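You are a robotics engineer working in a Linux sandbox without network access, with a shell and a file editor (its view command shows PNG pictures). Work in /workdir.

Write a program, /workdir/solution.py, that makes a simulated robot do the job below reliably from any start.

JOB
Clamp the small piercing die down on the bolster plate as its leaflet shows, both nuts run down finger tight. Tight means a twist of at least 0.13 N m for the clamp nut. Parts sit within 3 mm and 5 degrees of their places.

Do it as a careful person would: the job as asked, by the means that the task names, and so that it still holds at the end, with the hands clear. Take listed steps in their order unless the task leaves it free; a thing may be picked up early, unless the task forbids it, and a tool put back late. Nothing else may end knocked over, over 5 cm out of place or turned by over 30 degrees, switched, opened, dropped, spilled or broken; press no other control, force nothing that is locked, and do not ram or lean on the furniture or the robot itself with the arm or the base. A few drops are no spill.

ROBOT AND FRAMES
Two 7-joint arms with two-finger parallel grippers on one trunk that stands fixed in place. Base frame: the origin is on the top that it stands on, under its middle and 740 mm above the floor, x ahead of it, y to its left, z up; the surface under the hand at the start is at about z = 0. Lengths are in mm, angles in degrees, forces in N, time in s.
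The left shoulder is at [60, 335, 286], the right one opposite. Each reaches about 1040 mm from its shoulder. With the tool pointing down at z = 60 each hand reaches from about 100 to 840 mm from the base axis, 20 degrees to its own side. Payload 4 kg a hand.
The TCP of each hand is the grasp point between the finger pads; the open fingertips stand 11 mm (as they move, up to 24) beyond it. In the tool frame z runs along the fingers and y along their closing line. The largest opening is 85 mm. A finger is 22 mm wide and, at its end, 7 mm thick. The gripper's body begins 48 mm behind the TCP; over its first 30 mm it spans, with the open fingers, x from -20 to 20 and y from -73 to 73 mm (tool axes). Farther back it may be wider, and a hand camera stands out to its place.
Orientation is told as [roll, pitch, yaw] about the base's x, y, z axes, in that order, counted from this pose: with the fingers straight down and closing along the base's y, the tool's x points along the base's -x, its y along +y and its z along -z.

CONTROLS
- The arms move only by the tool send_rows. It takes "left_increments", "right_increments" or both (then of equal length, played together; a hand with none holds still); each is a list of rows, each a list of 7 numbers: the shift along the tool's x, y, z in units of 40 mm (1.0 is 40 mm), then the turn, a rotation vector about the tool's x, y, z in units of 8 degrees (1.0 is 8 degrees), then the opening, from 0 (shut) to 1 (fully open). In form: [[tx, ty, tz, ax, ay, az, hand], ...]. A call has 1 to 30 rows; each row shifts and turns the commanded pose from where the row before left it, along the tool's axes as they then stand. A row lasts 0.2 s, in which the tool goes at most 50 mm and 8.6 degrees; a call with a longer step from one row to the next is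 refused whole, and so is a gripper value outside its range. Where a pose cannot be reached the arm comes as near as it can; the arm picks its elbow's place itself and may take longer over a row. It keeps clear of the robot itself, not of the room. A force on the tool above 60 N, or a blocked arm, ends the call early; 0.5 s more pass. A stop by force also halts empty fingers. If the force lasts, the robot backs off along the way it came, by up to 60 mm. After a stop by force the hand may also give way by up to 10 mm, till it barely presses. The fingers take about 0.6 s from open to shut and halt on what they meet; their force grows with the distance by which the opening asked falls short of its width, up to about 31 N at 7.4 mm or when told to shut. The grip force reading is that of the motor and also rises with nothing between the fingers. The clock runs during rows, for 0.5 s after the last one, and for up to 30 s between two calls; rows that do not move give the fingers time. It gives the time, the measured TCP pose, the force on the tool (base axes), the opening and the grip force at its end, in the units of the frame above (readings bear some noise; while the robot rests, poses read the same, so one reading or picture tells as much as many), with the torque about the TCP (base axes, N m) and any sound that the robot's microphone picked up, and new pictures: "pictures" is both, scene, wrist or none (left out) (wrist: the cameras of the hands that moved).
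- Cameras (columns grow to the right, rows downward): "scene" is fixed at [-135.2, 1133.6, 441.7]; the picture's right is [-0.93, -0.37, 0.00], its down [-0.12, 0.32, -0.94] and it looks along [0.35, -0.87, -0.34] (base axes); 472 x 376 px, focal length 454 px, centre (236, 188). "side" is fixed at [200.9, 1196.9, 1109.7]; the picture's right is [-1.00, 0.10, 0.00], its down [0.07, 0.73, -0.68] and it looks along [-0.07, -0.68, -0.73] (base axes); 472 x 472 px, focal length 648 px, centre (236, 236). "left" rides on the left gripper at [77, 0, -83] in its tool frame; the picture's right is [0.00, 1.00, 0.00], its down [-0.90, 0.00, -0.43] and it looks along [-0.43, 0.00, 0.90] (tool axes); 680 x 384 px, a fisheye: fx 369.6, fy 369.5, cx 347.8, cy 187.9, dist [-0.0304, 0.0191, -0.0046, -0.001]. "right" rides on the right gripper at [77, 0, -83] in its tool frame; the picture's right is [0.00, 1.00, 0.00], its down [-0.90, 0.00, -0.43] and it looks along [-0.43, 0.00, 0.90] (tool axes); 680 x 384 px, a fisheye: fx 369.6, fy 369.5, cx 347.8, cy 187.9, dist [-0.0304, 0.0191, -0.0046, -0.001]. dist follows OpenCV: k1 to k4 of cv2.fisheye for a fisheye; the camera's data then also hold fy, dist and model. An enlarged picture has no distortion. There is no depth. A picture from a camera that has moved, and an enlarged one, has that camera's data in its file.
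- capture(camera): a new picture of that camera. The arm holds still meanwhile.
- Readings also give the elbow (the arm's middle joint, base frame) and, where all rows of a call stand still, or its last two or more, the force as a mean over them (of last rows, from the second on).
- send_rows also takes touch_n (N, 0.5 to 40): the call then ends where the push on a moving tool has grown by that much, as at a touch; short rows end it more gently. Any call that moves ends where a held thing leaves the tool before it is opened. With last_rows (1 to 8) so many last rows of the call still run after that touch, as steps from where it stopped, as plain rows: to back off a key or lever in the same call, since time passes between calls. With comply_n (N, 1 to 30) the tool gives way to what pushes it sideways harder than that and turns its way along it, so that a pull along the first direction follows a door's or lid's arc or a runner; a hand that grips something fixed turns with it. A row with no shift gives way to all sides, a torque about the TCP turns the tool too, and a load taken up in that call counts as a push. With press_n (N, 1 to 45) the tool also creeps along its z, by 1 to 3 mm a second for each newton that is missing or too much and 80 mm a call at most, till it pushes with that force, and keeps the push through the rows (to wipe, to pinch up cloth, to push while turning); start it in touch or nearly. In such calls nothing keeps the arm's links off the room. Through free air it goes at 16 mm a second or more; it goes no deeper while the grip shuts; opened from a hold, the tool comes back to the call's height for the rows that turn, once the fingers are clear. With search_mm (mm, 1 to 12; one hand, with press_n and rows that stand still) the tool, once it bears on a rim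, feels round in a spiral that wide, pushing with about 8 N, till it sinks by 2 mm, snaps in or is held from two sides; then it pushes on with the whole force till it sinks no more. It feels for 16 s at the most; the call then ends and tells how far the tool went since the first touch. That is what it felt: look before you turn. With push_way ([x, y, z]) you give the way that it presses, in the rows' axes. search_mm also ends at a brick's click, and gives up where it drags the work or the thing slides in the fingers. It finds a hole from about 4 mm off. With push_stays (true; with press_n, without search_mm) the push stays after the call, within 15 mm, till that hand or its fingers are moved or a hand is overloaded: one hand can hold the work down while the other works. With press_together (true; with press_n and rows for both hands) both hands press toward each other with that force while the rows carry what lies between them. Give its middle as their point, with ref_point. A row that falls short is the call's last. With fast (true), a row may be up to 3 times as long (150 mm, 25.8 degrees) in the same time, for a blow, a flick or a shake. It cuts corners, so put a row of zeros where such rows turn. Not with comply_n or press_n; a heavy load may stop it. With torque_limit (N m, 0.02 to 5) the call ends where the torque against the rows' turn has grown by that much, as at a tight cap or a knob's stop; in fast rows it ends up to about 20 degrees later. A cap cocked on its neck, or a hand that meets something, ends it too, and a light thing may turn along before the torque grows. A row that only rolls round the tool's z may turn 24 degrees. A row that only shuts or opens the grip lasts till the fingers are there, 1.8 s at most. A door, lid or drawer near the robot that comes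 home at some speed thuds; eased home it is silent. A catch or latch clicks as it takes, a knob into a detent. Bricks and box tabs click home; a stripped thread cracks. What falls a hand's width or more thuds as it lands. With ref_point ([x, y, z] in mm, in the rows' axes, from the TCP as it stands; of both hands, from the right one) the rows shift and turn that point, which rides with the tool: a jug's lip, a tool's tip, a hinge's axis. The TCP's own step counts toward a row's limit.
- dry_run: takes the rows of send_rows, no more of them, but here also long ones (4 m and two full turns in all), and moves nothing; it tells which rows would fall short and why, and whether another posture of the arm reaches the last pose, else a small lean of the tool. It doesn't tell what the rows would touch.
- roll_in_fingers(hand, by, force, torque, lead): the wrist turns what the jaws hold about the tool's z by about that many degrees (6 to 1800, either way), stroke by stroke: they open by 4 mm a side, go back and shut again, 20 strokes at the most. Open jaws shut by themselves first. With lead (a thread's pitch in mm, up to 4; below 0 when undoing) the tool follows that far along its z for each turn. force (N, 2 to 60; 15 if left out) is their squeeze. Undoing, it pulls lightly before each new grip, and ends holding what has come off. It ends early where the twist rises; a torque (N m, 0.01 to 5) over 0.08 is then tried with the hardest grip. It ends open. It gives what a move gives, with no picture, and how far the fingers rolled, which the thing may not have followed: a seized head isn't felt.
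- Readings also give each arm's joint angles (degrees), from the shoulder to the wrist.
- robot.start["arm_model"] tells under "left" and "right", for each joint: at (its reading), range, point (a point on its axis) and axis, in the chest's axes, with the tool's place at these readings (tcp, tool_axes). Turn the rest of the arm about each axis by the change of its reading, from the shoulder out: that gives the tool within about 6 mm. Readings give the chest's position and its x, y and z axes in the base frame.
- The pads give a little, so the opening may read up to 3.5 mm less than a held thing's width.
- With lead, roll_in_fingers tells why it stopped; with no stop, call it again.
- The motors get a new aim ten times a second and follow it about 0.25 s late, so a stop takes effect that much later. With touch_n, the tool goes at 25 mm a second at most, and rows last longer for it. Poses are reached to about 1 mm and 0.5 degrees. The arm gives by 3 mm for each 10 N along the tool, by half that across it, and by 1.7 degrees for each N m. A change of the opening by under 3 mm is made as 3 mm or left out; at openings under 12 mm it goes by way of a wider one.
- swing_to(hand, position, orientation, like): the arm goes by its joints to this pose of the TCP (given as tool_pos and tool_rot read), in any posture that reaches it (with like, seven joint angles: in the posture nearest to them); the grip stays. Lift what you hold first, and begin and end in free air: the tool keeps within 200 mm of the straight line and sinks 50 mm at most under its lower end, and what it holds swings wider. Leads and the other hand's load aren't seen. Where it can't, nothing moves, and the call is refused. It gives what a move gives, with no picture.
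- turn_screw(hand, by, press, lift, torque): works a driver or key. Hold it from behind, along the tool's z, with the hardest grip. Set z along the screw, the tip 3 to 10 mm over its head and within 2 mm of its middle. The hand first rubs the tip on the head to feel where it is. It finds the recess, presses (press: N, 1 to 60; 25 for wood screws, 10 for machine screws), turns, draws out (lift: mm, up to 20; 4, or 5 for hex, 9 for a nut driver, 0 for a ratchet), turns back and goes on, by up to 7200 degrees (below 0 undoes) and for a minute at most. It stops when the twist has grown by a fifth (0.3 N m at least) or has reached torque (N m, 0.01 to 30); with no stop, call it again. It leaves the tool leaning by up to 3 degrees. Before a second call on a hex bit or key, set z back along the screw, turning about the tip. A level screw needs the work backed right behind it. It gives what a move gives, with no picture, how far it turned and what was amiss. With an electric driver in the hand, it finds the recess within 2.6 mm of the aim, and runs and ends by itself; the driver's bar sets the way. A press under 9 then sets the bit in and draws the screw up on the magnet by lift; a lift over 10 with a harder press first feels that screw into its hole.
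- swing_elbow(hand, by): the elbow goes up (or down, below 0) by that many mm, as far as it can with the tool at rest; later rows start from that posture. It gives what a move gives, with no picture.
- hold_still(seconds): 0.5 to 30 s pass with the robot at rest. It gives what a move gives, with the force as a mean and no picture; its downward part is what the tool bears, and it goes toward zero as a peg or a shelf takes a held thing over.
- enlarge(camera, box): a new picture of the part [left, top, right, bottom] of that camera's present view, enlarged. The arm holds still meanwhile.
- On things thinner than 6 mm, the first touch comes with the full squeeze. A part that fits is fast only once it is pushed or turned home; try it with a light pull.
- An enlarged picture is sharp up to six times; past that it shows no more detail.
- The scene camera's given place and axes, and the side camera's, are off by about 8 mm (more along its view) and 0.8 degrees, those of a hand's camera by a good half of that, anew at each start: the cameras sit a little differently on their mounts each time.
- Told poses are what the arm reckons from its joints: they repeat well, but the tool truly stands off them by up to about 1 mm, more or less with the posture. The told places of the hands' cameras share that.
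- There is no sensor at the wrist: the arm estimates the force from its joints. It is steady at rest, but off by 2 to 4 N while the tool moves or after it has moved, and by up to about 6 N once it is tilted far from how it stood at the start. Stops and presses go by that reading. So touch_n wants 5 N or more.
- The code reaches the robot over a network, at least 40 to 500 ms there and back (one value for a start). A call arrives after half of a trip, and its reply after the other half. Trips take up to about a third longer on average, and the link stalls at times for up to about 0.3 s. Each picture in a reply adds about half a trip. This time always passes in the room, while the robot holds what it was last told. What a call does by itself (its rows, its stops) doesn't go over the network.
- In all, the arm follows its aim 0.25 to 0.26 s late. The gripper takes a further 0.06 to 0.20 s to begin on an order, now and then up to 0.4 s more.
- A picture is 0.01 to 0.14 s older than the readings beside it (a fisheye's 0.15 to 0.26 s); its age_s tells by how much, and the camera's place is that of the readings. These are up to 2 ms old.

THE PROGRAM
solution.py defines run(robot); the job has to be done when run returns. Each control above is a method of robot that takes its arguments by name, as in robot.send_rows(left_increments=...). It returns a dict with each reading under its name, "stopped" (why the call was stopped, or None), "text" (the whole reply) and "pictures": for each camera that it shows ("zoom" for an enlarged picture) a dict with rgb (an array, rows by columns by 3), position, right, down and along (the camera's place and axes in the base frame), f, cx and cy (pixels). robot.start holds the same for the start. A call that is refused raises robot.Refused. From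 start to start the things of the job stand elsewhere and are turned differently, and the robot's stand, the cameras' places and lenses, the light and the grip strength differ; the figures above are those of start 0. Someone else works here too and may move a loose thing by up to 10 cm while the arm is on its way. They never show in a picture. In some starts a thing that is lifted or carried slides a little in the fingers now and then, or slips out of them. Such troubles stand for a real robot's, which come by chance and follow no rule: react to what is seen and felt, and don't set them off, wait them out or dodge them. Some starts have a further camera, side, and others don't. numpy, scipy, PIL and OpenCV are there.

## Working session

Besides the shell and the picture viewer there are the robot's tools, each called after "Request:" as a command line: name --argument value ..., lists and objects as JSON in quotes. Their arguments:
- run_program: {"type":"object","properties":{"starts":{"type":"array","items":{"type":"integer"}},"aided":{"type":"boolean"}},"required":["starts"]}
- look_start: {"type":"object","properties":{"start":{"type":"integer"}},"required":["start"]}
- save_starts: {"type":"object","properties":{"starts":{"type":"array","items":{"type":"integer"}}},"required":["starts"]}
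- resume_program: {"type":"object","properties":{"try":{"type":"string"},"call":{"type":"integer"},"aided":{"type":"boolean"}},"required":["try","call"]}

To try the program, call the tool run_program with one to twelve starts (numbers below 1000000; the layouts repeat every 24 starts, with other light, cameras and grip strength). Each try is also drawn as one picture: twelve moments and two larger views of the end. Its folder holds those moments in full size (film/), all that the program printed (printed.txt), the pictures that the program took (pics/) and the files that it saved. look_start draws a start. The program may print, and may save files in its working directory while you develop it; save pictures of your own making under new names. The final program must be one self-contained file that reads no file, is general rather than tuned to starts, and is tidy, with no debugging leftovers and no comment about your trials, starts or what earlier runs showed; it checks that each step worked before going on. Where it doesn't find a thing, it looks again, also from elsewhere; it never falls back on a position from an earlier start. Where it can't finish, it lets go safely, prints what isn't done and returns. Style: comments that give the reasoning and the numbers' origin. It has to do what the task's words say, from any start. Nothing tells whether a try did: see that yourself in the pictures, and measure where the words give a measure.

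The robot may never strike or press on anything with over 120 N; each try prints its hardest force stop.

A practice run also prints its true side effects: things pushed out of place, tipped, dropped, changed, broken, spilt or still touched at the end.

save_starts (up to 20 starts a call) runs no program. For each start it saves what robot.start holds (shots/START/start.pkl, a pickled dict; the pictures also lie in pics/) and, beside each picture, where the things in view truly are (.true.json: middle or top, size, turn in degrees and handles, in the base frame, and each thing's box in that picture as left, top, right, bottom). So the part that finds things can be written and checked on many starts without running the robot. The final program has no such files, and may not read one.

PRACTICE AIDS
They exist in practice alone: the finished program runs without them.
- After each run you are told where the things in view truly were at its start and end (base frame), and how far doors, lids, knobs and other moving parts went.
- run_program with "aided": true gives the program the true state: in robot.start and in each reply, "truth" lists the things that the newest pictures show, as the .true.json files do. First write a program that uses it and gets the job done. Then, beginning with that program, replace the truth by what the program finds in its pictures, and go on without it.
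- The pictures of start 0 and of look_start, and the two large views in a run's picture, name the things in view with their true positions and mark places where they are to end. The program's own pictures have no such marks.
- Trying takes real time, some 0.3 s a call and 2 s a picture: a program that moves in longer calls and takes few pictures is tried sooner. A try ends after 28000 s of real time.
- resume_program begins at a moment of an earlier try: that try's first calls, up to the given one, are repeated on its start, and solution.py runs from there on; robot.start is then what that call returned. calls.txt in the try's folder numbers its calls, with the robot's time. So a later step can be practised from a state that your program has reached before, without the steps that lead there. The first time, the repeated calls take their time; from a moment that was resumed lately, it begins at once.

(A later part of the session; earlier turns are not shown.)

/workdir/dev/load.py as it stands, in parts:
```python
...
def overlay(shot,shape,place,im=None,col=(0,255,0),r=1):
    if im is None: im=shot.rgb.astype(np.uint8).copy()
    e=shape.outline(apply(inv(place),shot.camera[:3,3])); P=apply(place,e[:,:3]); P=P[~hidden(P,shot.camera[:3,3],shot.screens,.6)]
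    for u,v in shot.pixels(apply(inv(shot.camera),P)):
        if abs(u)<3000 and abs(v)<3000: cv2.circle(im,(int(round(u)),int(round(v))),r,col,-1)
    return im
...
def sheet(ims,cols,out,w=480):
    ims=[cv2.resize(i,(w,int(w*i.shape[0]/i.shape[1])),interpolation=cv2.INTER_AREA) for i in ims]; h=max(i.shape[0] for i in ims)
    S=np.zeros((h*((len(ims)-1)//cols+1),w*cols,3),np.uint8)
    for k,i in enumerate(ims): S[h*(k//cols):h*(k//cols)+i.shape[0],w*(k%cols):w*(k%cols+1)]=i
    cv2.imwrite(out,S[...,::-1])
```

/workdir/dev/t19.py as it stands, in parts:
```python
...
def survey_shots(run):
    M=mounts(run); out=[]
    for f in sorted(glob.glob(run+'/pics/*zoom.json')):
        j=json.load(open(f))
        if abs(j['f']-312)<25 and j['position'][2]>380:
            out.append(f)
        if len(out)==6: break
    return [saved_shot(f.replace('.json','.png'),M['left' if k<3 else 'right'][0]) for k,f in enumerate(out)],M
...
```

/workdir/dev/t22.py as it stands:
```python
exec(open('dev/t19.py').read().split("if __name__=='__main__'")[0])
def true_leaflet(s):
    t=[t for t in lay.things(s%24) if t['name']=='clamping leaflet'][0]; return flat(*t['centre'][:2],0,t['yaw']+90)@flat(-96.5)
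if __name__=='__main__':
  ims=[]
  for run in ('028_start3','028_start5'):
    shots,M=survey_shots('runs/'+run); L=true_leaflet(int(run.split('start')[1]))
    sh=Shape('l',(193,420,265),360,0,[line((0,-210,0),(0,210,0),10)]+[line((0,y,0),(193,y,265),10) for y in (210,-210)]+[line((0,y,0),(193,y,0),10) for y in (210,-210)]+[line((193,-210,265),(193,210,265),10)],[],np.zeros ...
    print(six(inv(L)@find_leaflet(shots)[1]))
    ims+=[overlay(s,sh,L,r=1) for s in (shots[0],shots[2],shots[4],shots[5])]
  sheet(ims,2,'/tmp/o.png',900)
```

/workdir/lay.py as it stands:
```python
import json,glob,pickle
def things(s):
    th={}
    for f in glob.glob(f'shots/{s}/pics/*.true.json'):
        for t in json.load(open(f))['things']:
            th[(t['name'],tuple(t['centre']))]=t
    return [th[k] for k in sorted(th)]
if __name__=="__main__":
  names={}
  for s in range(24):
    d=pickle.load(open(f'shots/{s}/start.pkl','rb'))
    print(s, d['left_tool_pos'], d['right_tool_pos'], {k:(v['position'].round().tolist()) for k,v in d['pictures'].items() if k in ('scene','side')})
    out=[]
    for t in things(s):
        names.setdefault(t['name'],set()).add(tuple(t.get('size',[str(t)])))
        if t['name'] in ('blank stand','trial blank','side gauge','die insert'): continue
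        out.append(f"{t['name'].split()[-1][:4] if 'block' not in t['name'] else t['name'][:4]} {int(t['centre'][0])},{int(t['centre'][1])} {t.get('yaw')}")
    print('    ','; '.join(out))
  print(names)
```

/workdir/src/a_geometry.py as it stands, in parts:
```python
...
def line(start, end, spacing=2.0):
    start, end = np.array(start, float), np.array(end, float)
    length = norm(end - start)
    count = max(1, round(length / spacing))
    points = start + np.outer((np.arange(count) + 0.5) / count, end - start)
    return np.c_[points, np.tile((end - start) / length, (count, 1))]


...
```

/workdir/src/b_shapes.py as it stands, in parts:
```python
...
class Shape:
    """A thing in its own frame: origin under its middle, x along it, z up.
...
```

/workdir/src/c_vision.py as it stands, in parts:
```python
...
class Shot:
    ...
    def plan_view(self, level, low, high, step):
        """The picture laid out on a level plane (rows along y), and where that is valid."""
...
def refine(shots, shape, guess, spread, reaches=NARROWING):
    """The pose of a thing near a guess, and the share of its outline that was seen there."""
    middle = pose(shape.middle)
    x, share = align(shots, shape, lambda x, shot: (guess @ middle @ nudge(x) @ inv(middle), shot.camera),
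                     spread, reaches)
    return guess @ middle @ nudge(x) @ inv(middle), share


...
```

View /tmp/o.png

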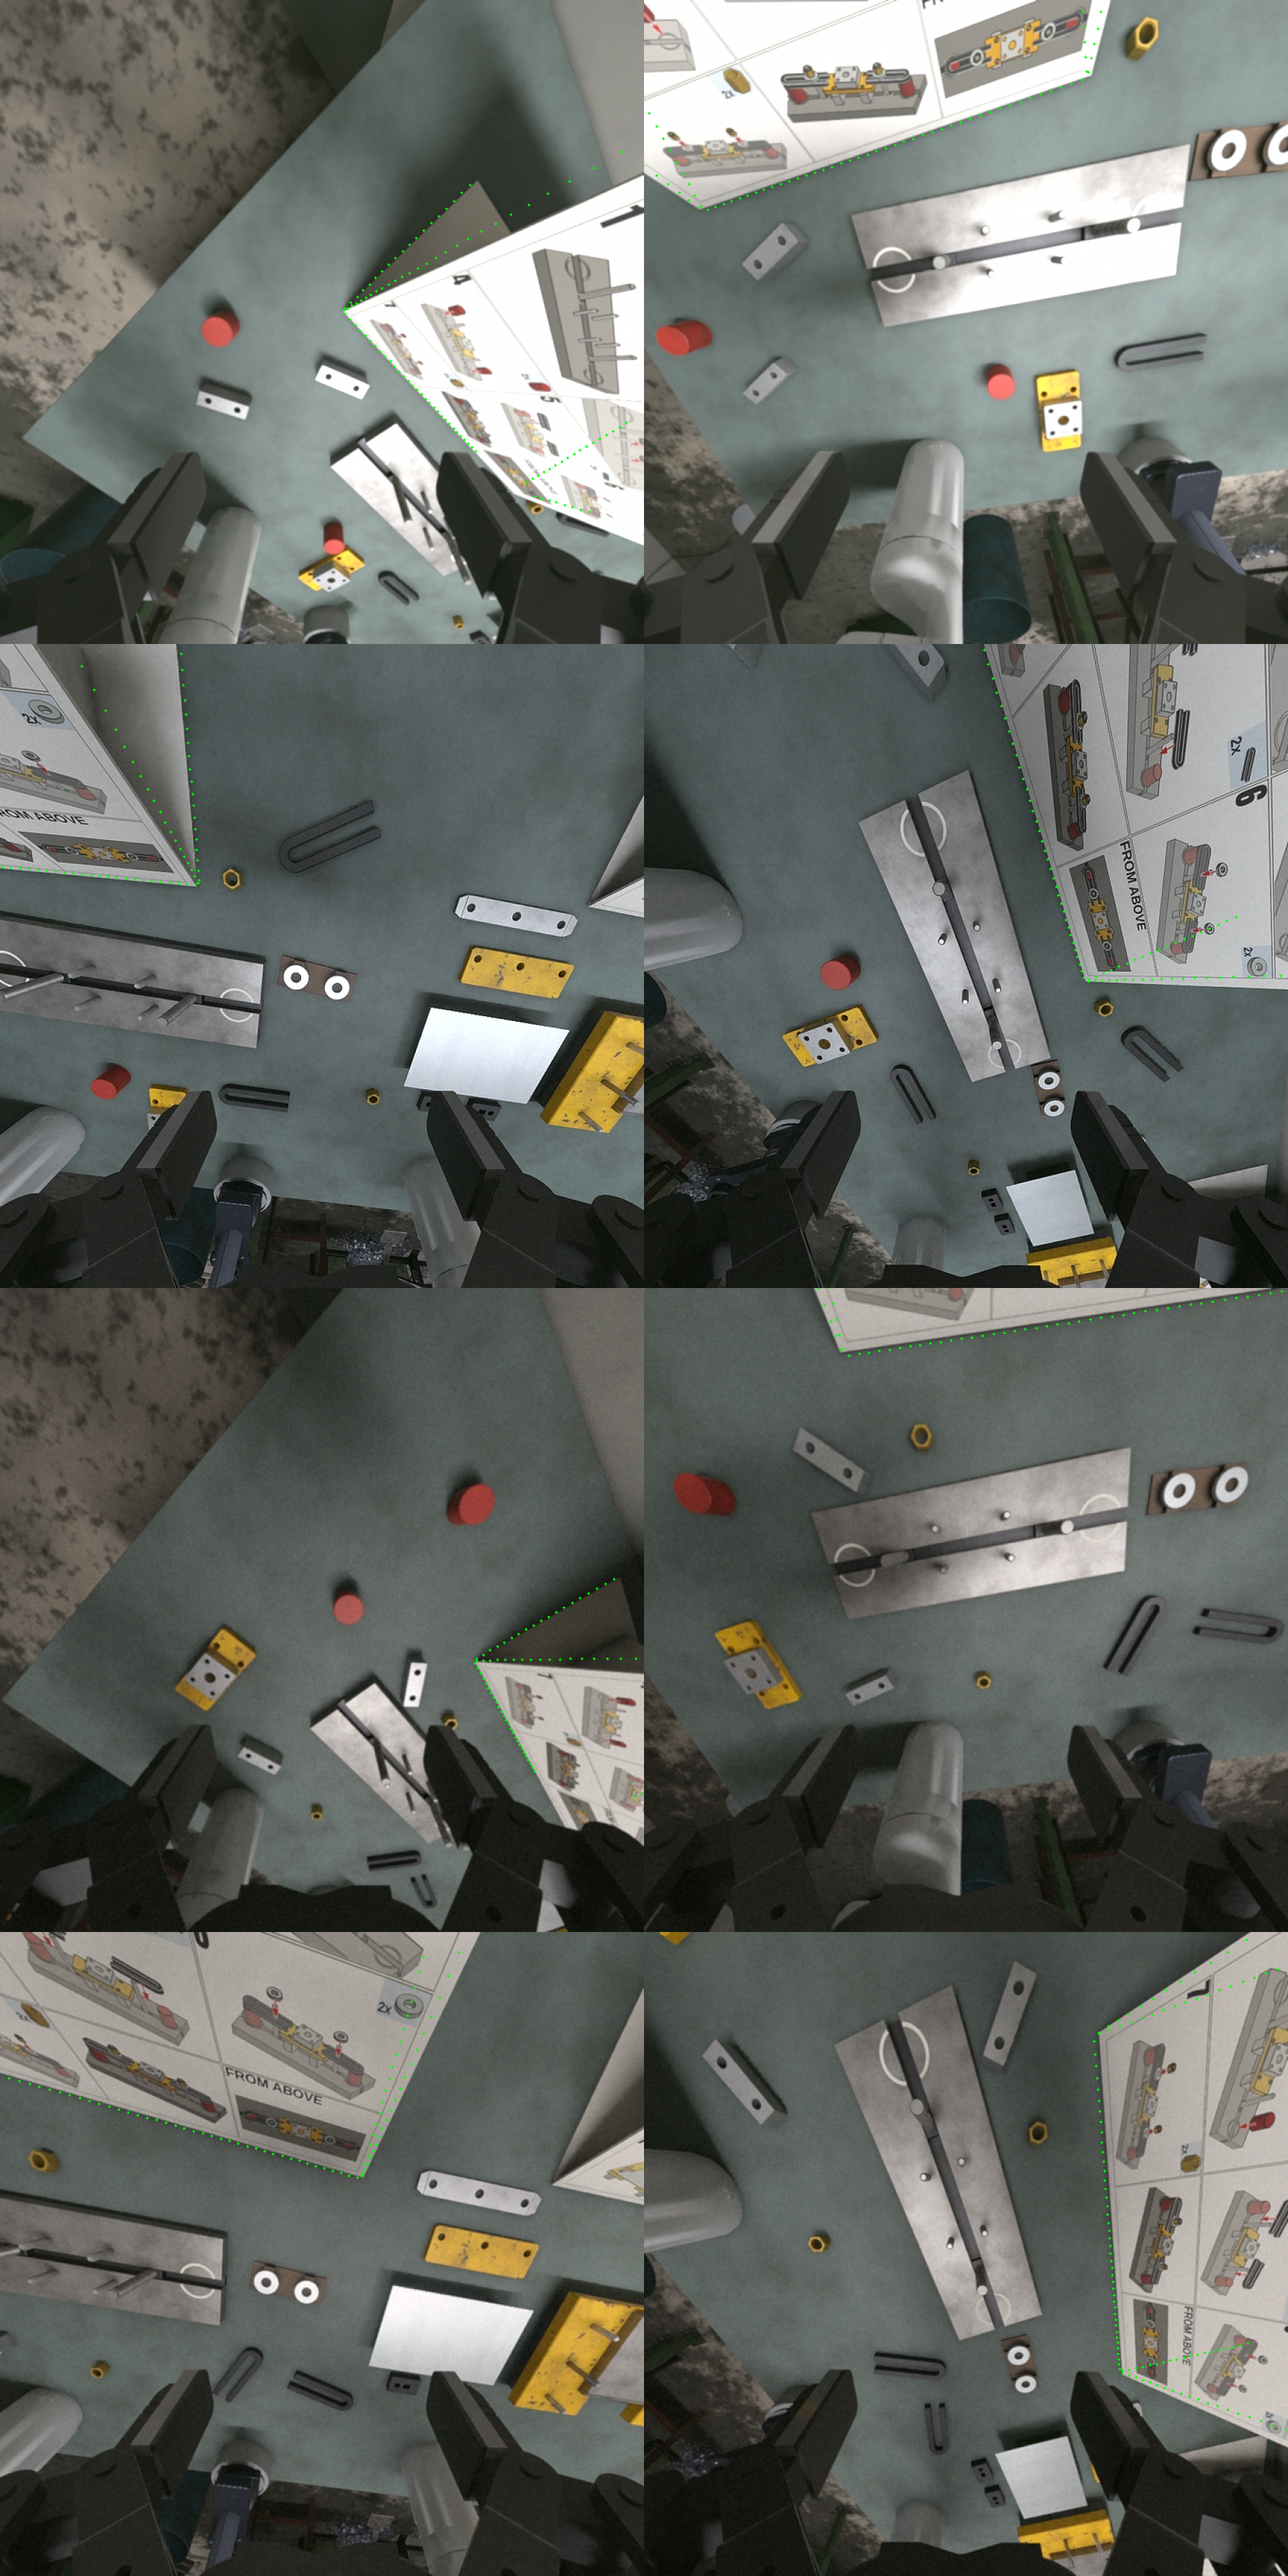

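```bash
cd /workdir && cat > dev/t23.py <<'EOF'
exec(open('dev/t22.py').read().split("if __name__=='__main__':\n  ims")[0])
data=[]
for run in ('028_start3','028_start5','028_start4','028_start12','028_start14','028_start18'):
    shots,M=survey_shots('runs/'+run); data.append((shots,true_leaflet(int(run.split('start')[1]))))
def sc(ax,hw):
    sh=Shape('l',(193,420,265),360,0,[line((0,y,0),(ax,y,265),6)[4:] for y in (hw,-hw)],[],np.zeros((1,3)))
    return [refine(s,sh,L,(0.01,)*6,(1.5,))[1] for s,L in data]
for ax in (85,90,93,96.5,100,105,110,120,130,140,150,160,175,193):
    print(ax,np.round(sc(ax,210),2))
EOF
python3 dev/t23.py
```

```text
85 [0.16 0.15 0.2  0.16 0.14 0.18]
90 [0.16 0.18 0.21 0.12 0.21 0.19]
93 [0.17 0.22 0.21 0.15 0.21 0.16]
96.5 [0.21 0.25 0.19 0.17 0.19 0.22]
100 [0.18 0.2  0.21 0.13 0.18 0.17]
105 [0.22 0.24 0.25 0.17 0.18 0.2 ]
110 [0.21 0.29 0.23 0.17 0.19 0.16]
120 [0.27 0.39 0.24 0.2  0.26 0.27]
130 [0.26 0.47 0.22 0.28 0.31 0.32]
140 [0.3  0.58 0.3  0.39 0.38 0.42]
150 [0.33 0.12 0.13 0.55 0.4  0.73]
160 [0.12 0.15 0.1  0.33 0.19 0.11]
175 [0.09 0.22 0.24 0.05 0.28 0.17]
193 [0.14 0.15 0.16 0.14 0.25 0.18]
```

```bash
cd /workdir && cat > dev/t24.py <<'EOF'
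exec(open('dev/t23.py').read().split("for ax in")[0])
for ax in (142,144,146,148,150,152,154):
    print(ax,np.round(sc(ax,210),2),np.round(sc(ax,209),2))
ims=[]
for shots,L in (data[0],data[1],data[3]):
    sh=Shape('l',(193,420,265),360,0,[line((0,-210,0),(0,210,0),10)]+[line((0,y,0),(148,y,265),10) for y in (210,-210)]+[line((0,y,0),(193,y,0),10) for y in (210,-210)]+[line((193,y,0),(148,y,265),10) for y in (210,-210)]+[line((148,-210,265),(148,210,265),10)],[],np.zeros((1,3)))
    ims+=[overlay(s,sh,L,r=1)[:560] for s in (shots[0],shots[4])]
sheet(ims,2,'/tmp/o.png',800)
EOF
python3 dev/t24.py
```

```text
142 [0.37 0.62 0.32 0.43 0.4  0.47] [0.41 0.39 0.31 0.27 0.32 0.37]
144 [0.47 0.67 0.25 0.47 0.41 0.51] [0.45 0.38 0.32 0.27 0.39 0.45]
146 [0.55 0.58 0.16 0.5  0.32 0.6 ] [0.55 0.38 0.26 0.28 0.44 0.49]
148 [0.38 0.32 0.18 0.46 0.33 0.75] [0.73 0.37 0.21 0.35 0.45 0.54]
150 [0.33 0.12 0.13 0.55 0.4  0.73] [0.58 0.35 0.28 0.39 0.33 0.69]
152 [0.31 0.14 0.02 0.78 0.33 0.41] [0.25 0.09 0.33 0.46 0.2  0.59]
154 [0.24 0.14 0.1  0.73 0.19 0.34] [0.19 0.01 0.31 0.59 0.21 0.42]
```

View /tmp/o.png

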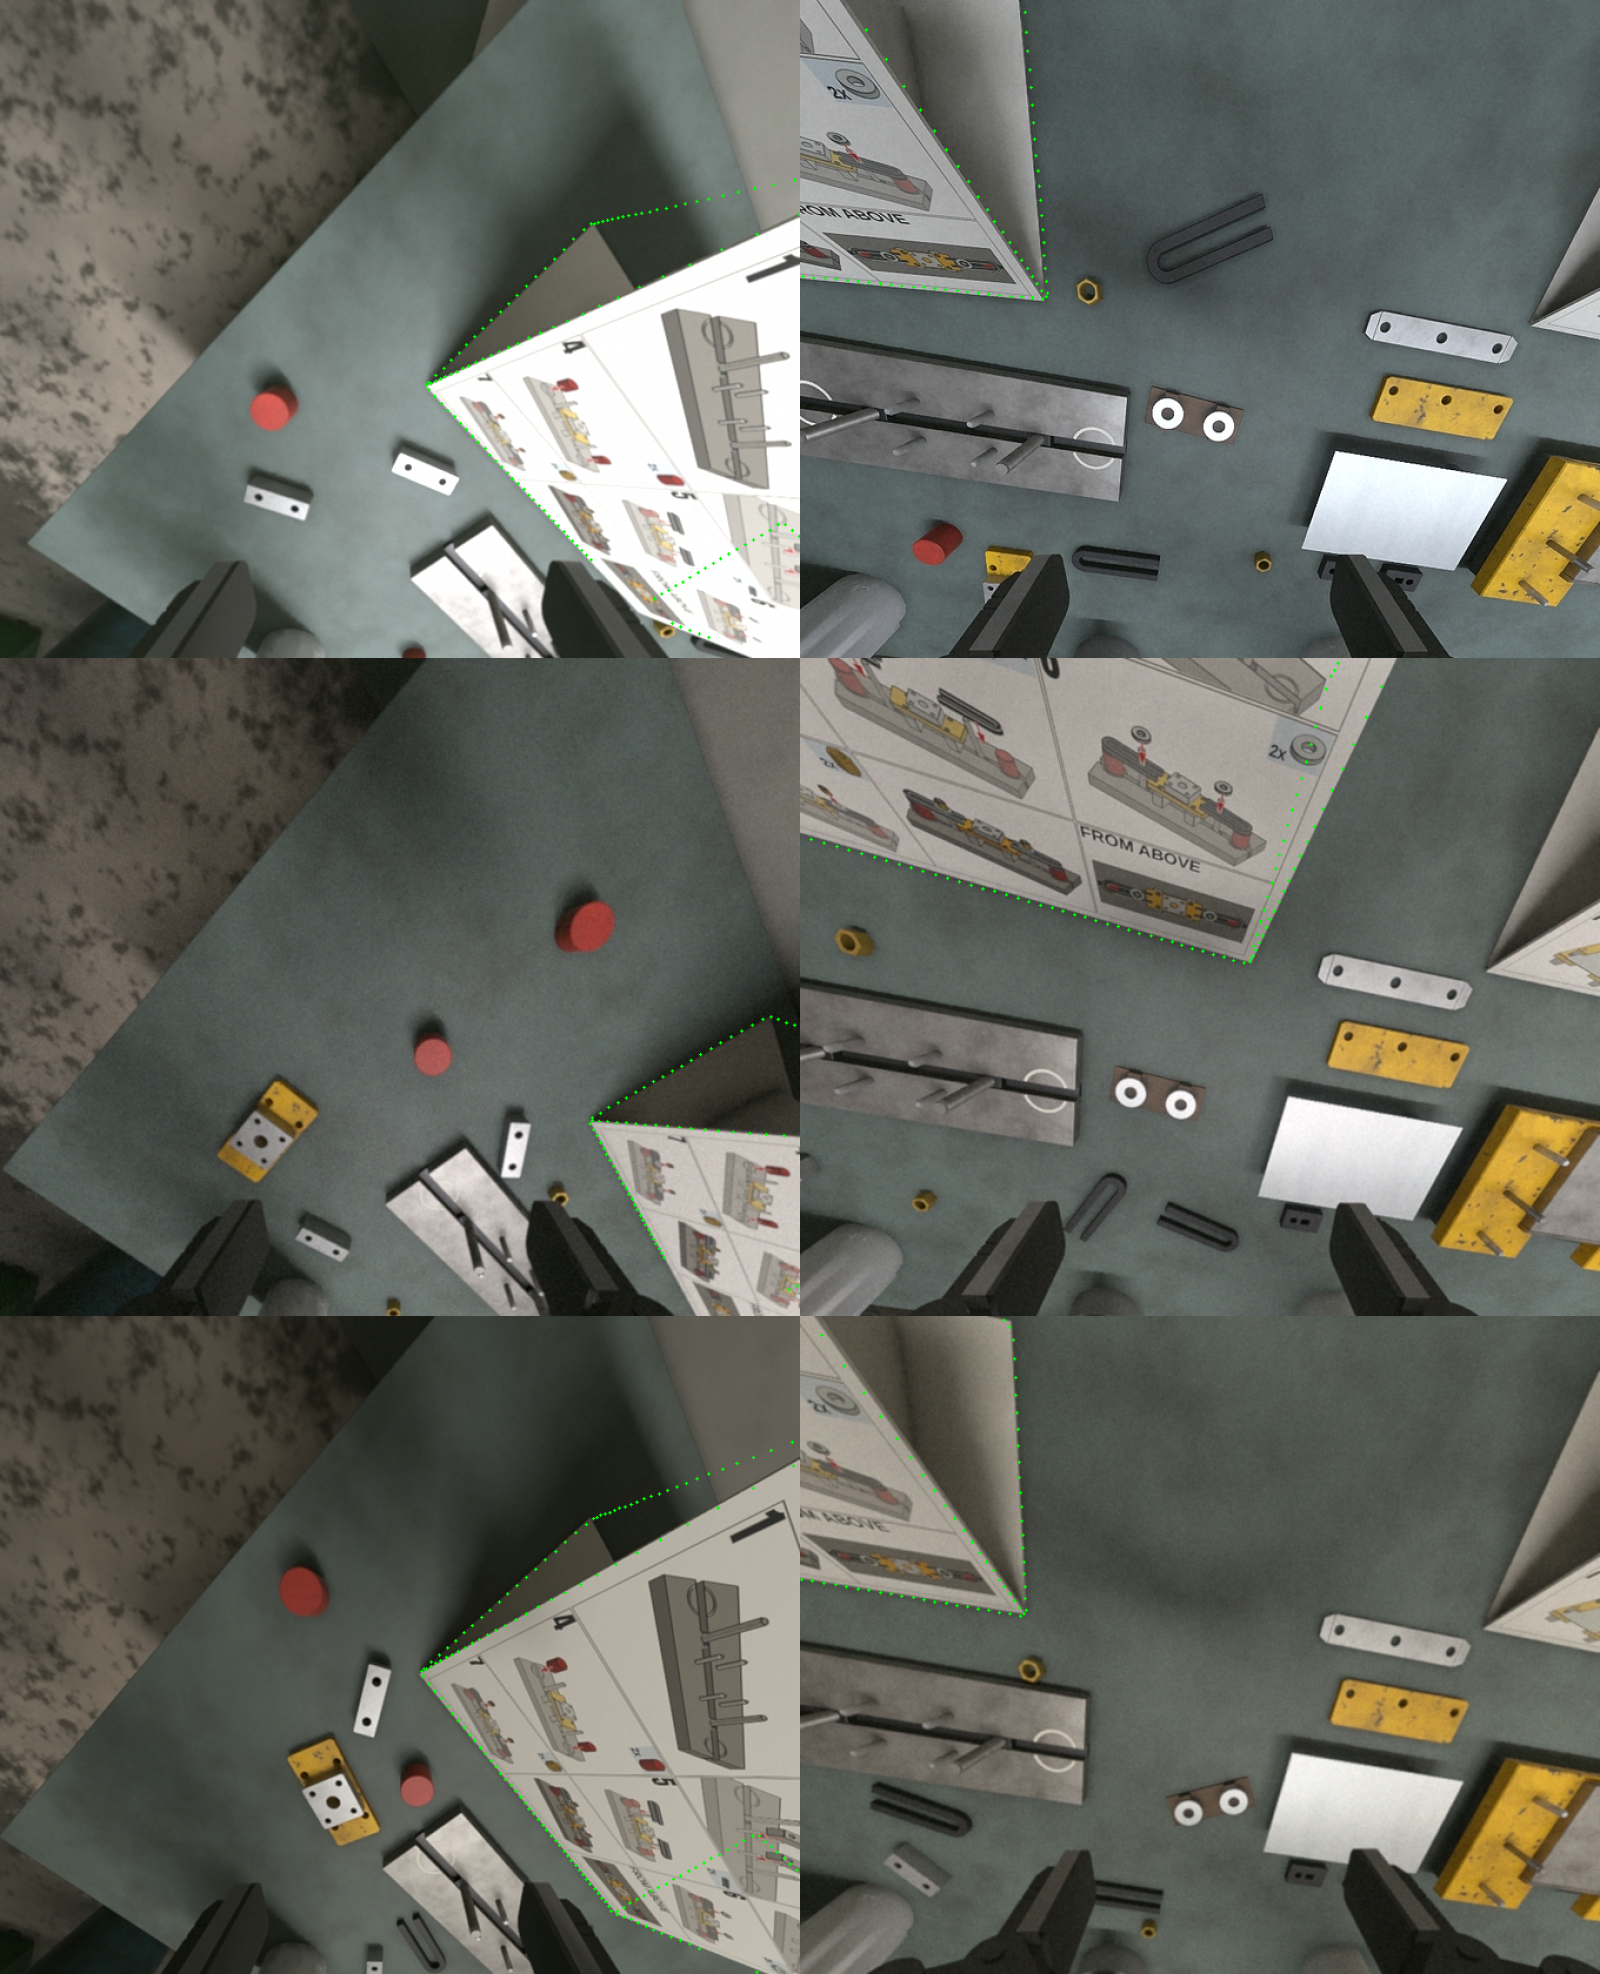

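```bash
cd /workdir
python3 - <<'EOF'
import lay
names=set()
for s in range(24):
    T=lay.things(s); names|={t['name'] for t in T}
    bl=[t['centre'] for t in T if t['name']=='blank stand']
    print(s,bl and (bl[0][0],bl[0][1]+475),[(t['name'][:8],t['centre'],t.get('yaw')) for t in T if 'leaflet' in t['name']], [(t['name'][-6:],t['centre'][:2]) for t in T if t['centre'][1]<-20 and t['centre'][0]>430 and 'leaflet' not in t['name']])
print(names)
EOF
grep -h -i leaflet runs/028_start3/printed.txt | head; python3 - <<'EOF'
import pickle,json,glob
for f in glob.glob('/workdir/runs/028_start3/pics/*right.json')[:1]: print(json.load(open(f)).keys())
EOF
```

```text
0 (296.0, 220.0) [('clamping', [554.0, 252.0, 133.0], -87.0)] [(' strap', [456.0, -64.0]), (' gauge', [459.0, -240.0])]
1 (346.0, 170.0) [('clamping', [630.0, 141.0, 133.0], -91.0)] []
2 (296.0, 170.0) [('clamping', [562.0, 170.0, 133.0], -89.0)] [(' strap', [476.0, -129.0]), (' gauge', [459.0, -290.0])]
3 (346.0, 170.0) [('clamping', [556.0, 304.0, 133.0], -85.0)] [(' strap', [546.0, -54.0])]
4 [] [('clamping', [565.0, 238.0, 133.0], -91.0)] []
5 (346.0, 220.0) [('clamping', [612.0, 101.0, 133.0], -94.0)] []
6 [] [('clamping', [617.0, 178.0, 133.0], -91.0)] [('mp nut', [436.0, -131.0]), (' strap', [537.0, -119.0])]
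7 (346.0, 220.0) [('clamping', [607.0, 255.0, 133.0], -84.0)] []
8 (346.0, 220.0) [('clamping', [553.0, 139.0, 133.0], -84.0)] []
9 (346.0, 220.0) [('clamping', [618.0, 150.0, 133.0], -93.0)] []
10 (346.0, 220.0) [('clamping', [633.0, 184.0, 133.0], -90.0)] []
11 (346.0, 220.0) [('clamping', [600.0, 208.0, 133.0], -89.0)] [(' strap', [529.0, -89.0])]
12 [] [('clamping', [564.0, 327.0, 133.0], -89.0)] [(' gauge', [509.0, -240.0])]
13 [] [('clamping', [586.0, 241.0, 133.0], -92.0)] [(' strap', [482.0, -44.0])]
14 [] [('clamping', [550.0, 192.0, 133.0], -91.0)] []
15 (346.0, 220.0) [('clamping', [626.0, 233.0, 133.0], -90.0)] [(' strap', [505.0, -45.0])]
16 (296.0, 170.0) [('clamping', [570.0, 204.0, 133.0], -86.0)] []
17 (346.0, 220.0) [('clamping', [595.0, 192.0, 133.0], -92.0)] [(' gauge', [509.0, -240.0])]
18 (296.0, 170.0) [('clamping', [549.0, 222.0, 133.0], -91.0)] [(' strap', [562.0, -102.0])]
19 (346.0, 220.0) [('clamping', [617.0, 160.0, 133.0], -87.0)] [('mp nut', [527.0, -124.0])]
20 [] [('clamping', [607.0, 205.0, 133.0], -85.0)] [('washer', [440.0, -116.0]), (' strap', [544.0, -137.0])]
21 [] [('clamping', [611.0, 195.0, 133.0], -91.0)] [(' strap', [454.0, -103.0])]
22 (346.0, 220.0) [('clamping', [598.0, 189.0, 133.0], -90.0)] [('mp nut', [502.0, -65.0]), (' gauge', [509.0, -240.0])]
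23 (346.0, 220.0) [('clamping', [574.0, 215.0, 133.0], -92.0)] [(' strap', [472.0, -94.0])]
{'heel block', 'riser block', 'hairpin strap', 'side gauge', 'light switch rocker', 'clamping leaflet', 'clamp nut', 'die insert', 'clamp washer', 'washer rest', 'piercing die', 'blank stand', 'trial blank'}
leaflet [460. 288.] 5.0 [array([ 332. , -302.6])]
dict_keys(['position', 'right', 'down', 'along', 'f', 'cx', 'cy', 'fy', 'dist', 'model', 'age_s'])
```

```bash
cd /workdir && cat > dev/t25.py <<'EOF'
exec(open('dev/t22.py').read().split("if __name__=='__main__':\n  ims")[0])
ims=[]
for run in ('028_start3','028_start5','028_start4','028_start12','028_start14','028_start18'):
    shots,M=survey_shots('runs/'+run); v,ok=shots[4].plan_view(1,(400,-500),(780,100),1.0); v=v.astype(np.uint8).copy()
    B=M['right'][1][:2,3]
    for x in range(400,780,50): cv2.line(v,(x-400,0),(x-400,600),(0,255,0) if x%100==0 else (0,120,0),1); cv2.putText(v,str(x),(x-398,590),0,.35,(255,255,0))
    for y in range(-500,100,100): cv2.line(v,(0,y+500),(380,y+500),(0,255,0),1); cv2.putText(v,str(y),(2,y+512),0,.4,(255,255,0))
    cv2.putText(v,run[4:]+str(B.round()),(60,20),0,.6,(255,0,0),2); ims.append(v)
sheet(ims,6,'/tmp/o.png',330)
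EOF
python3 dev/t25.py
```

```text
(no output)
```

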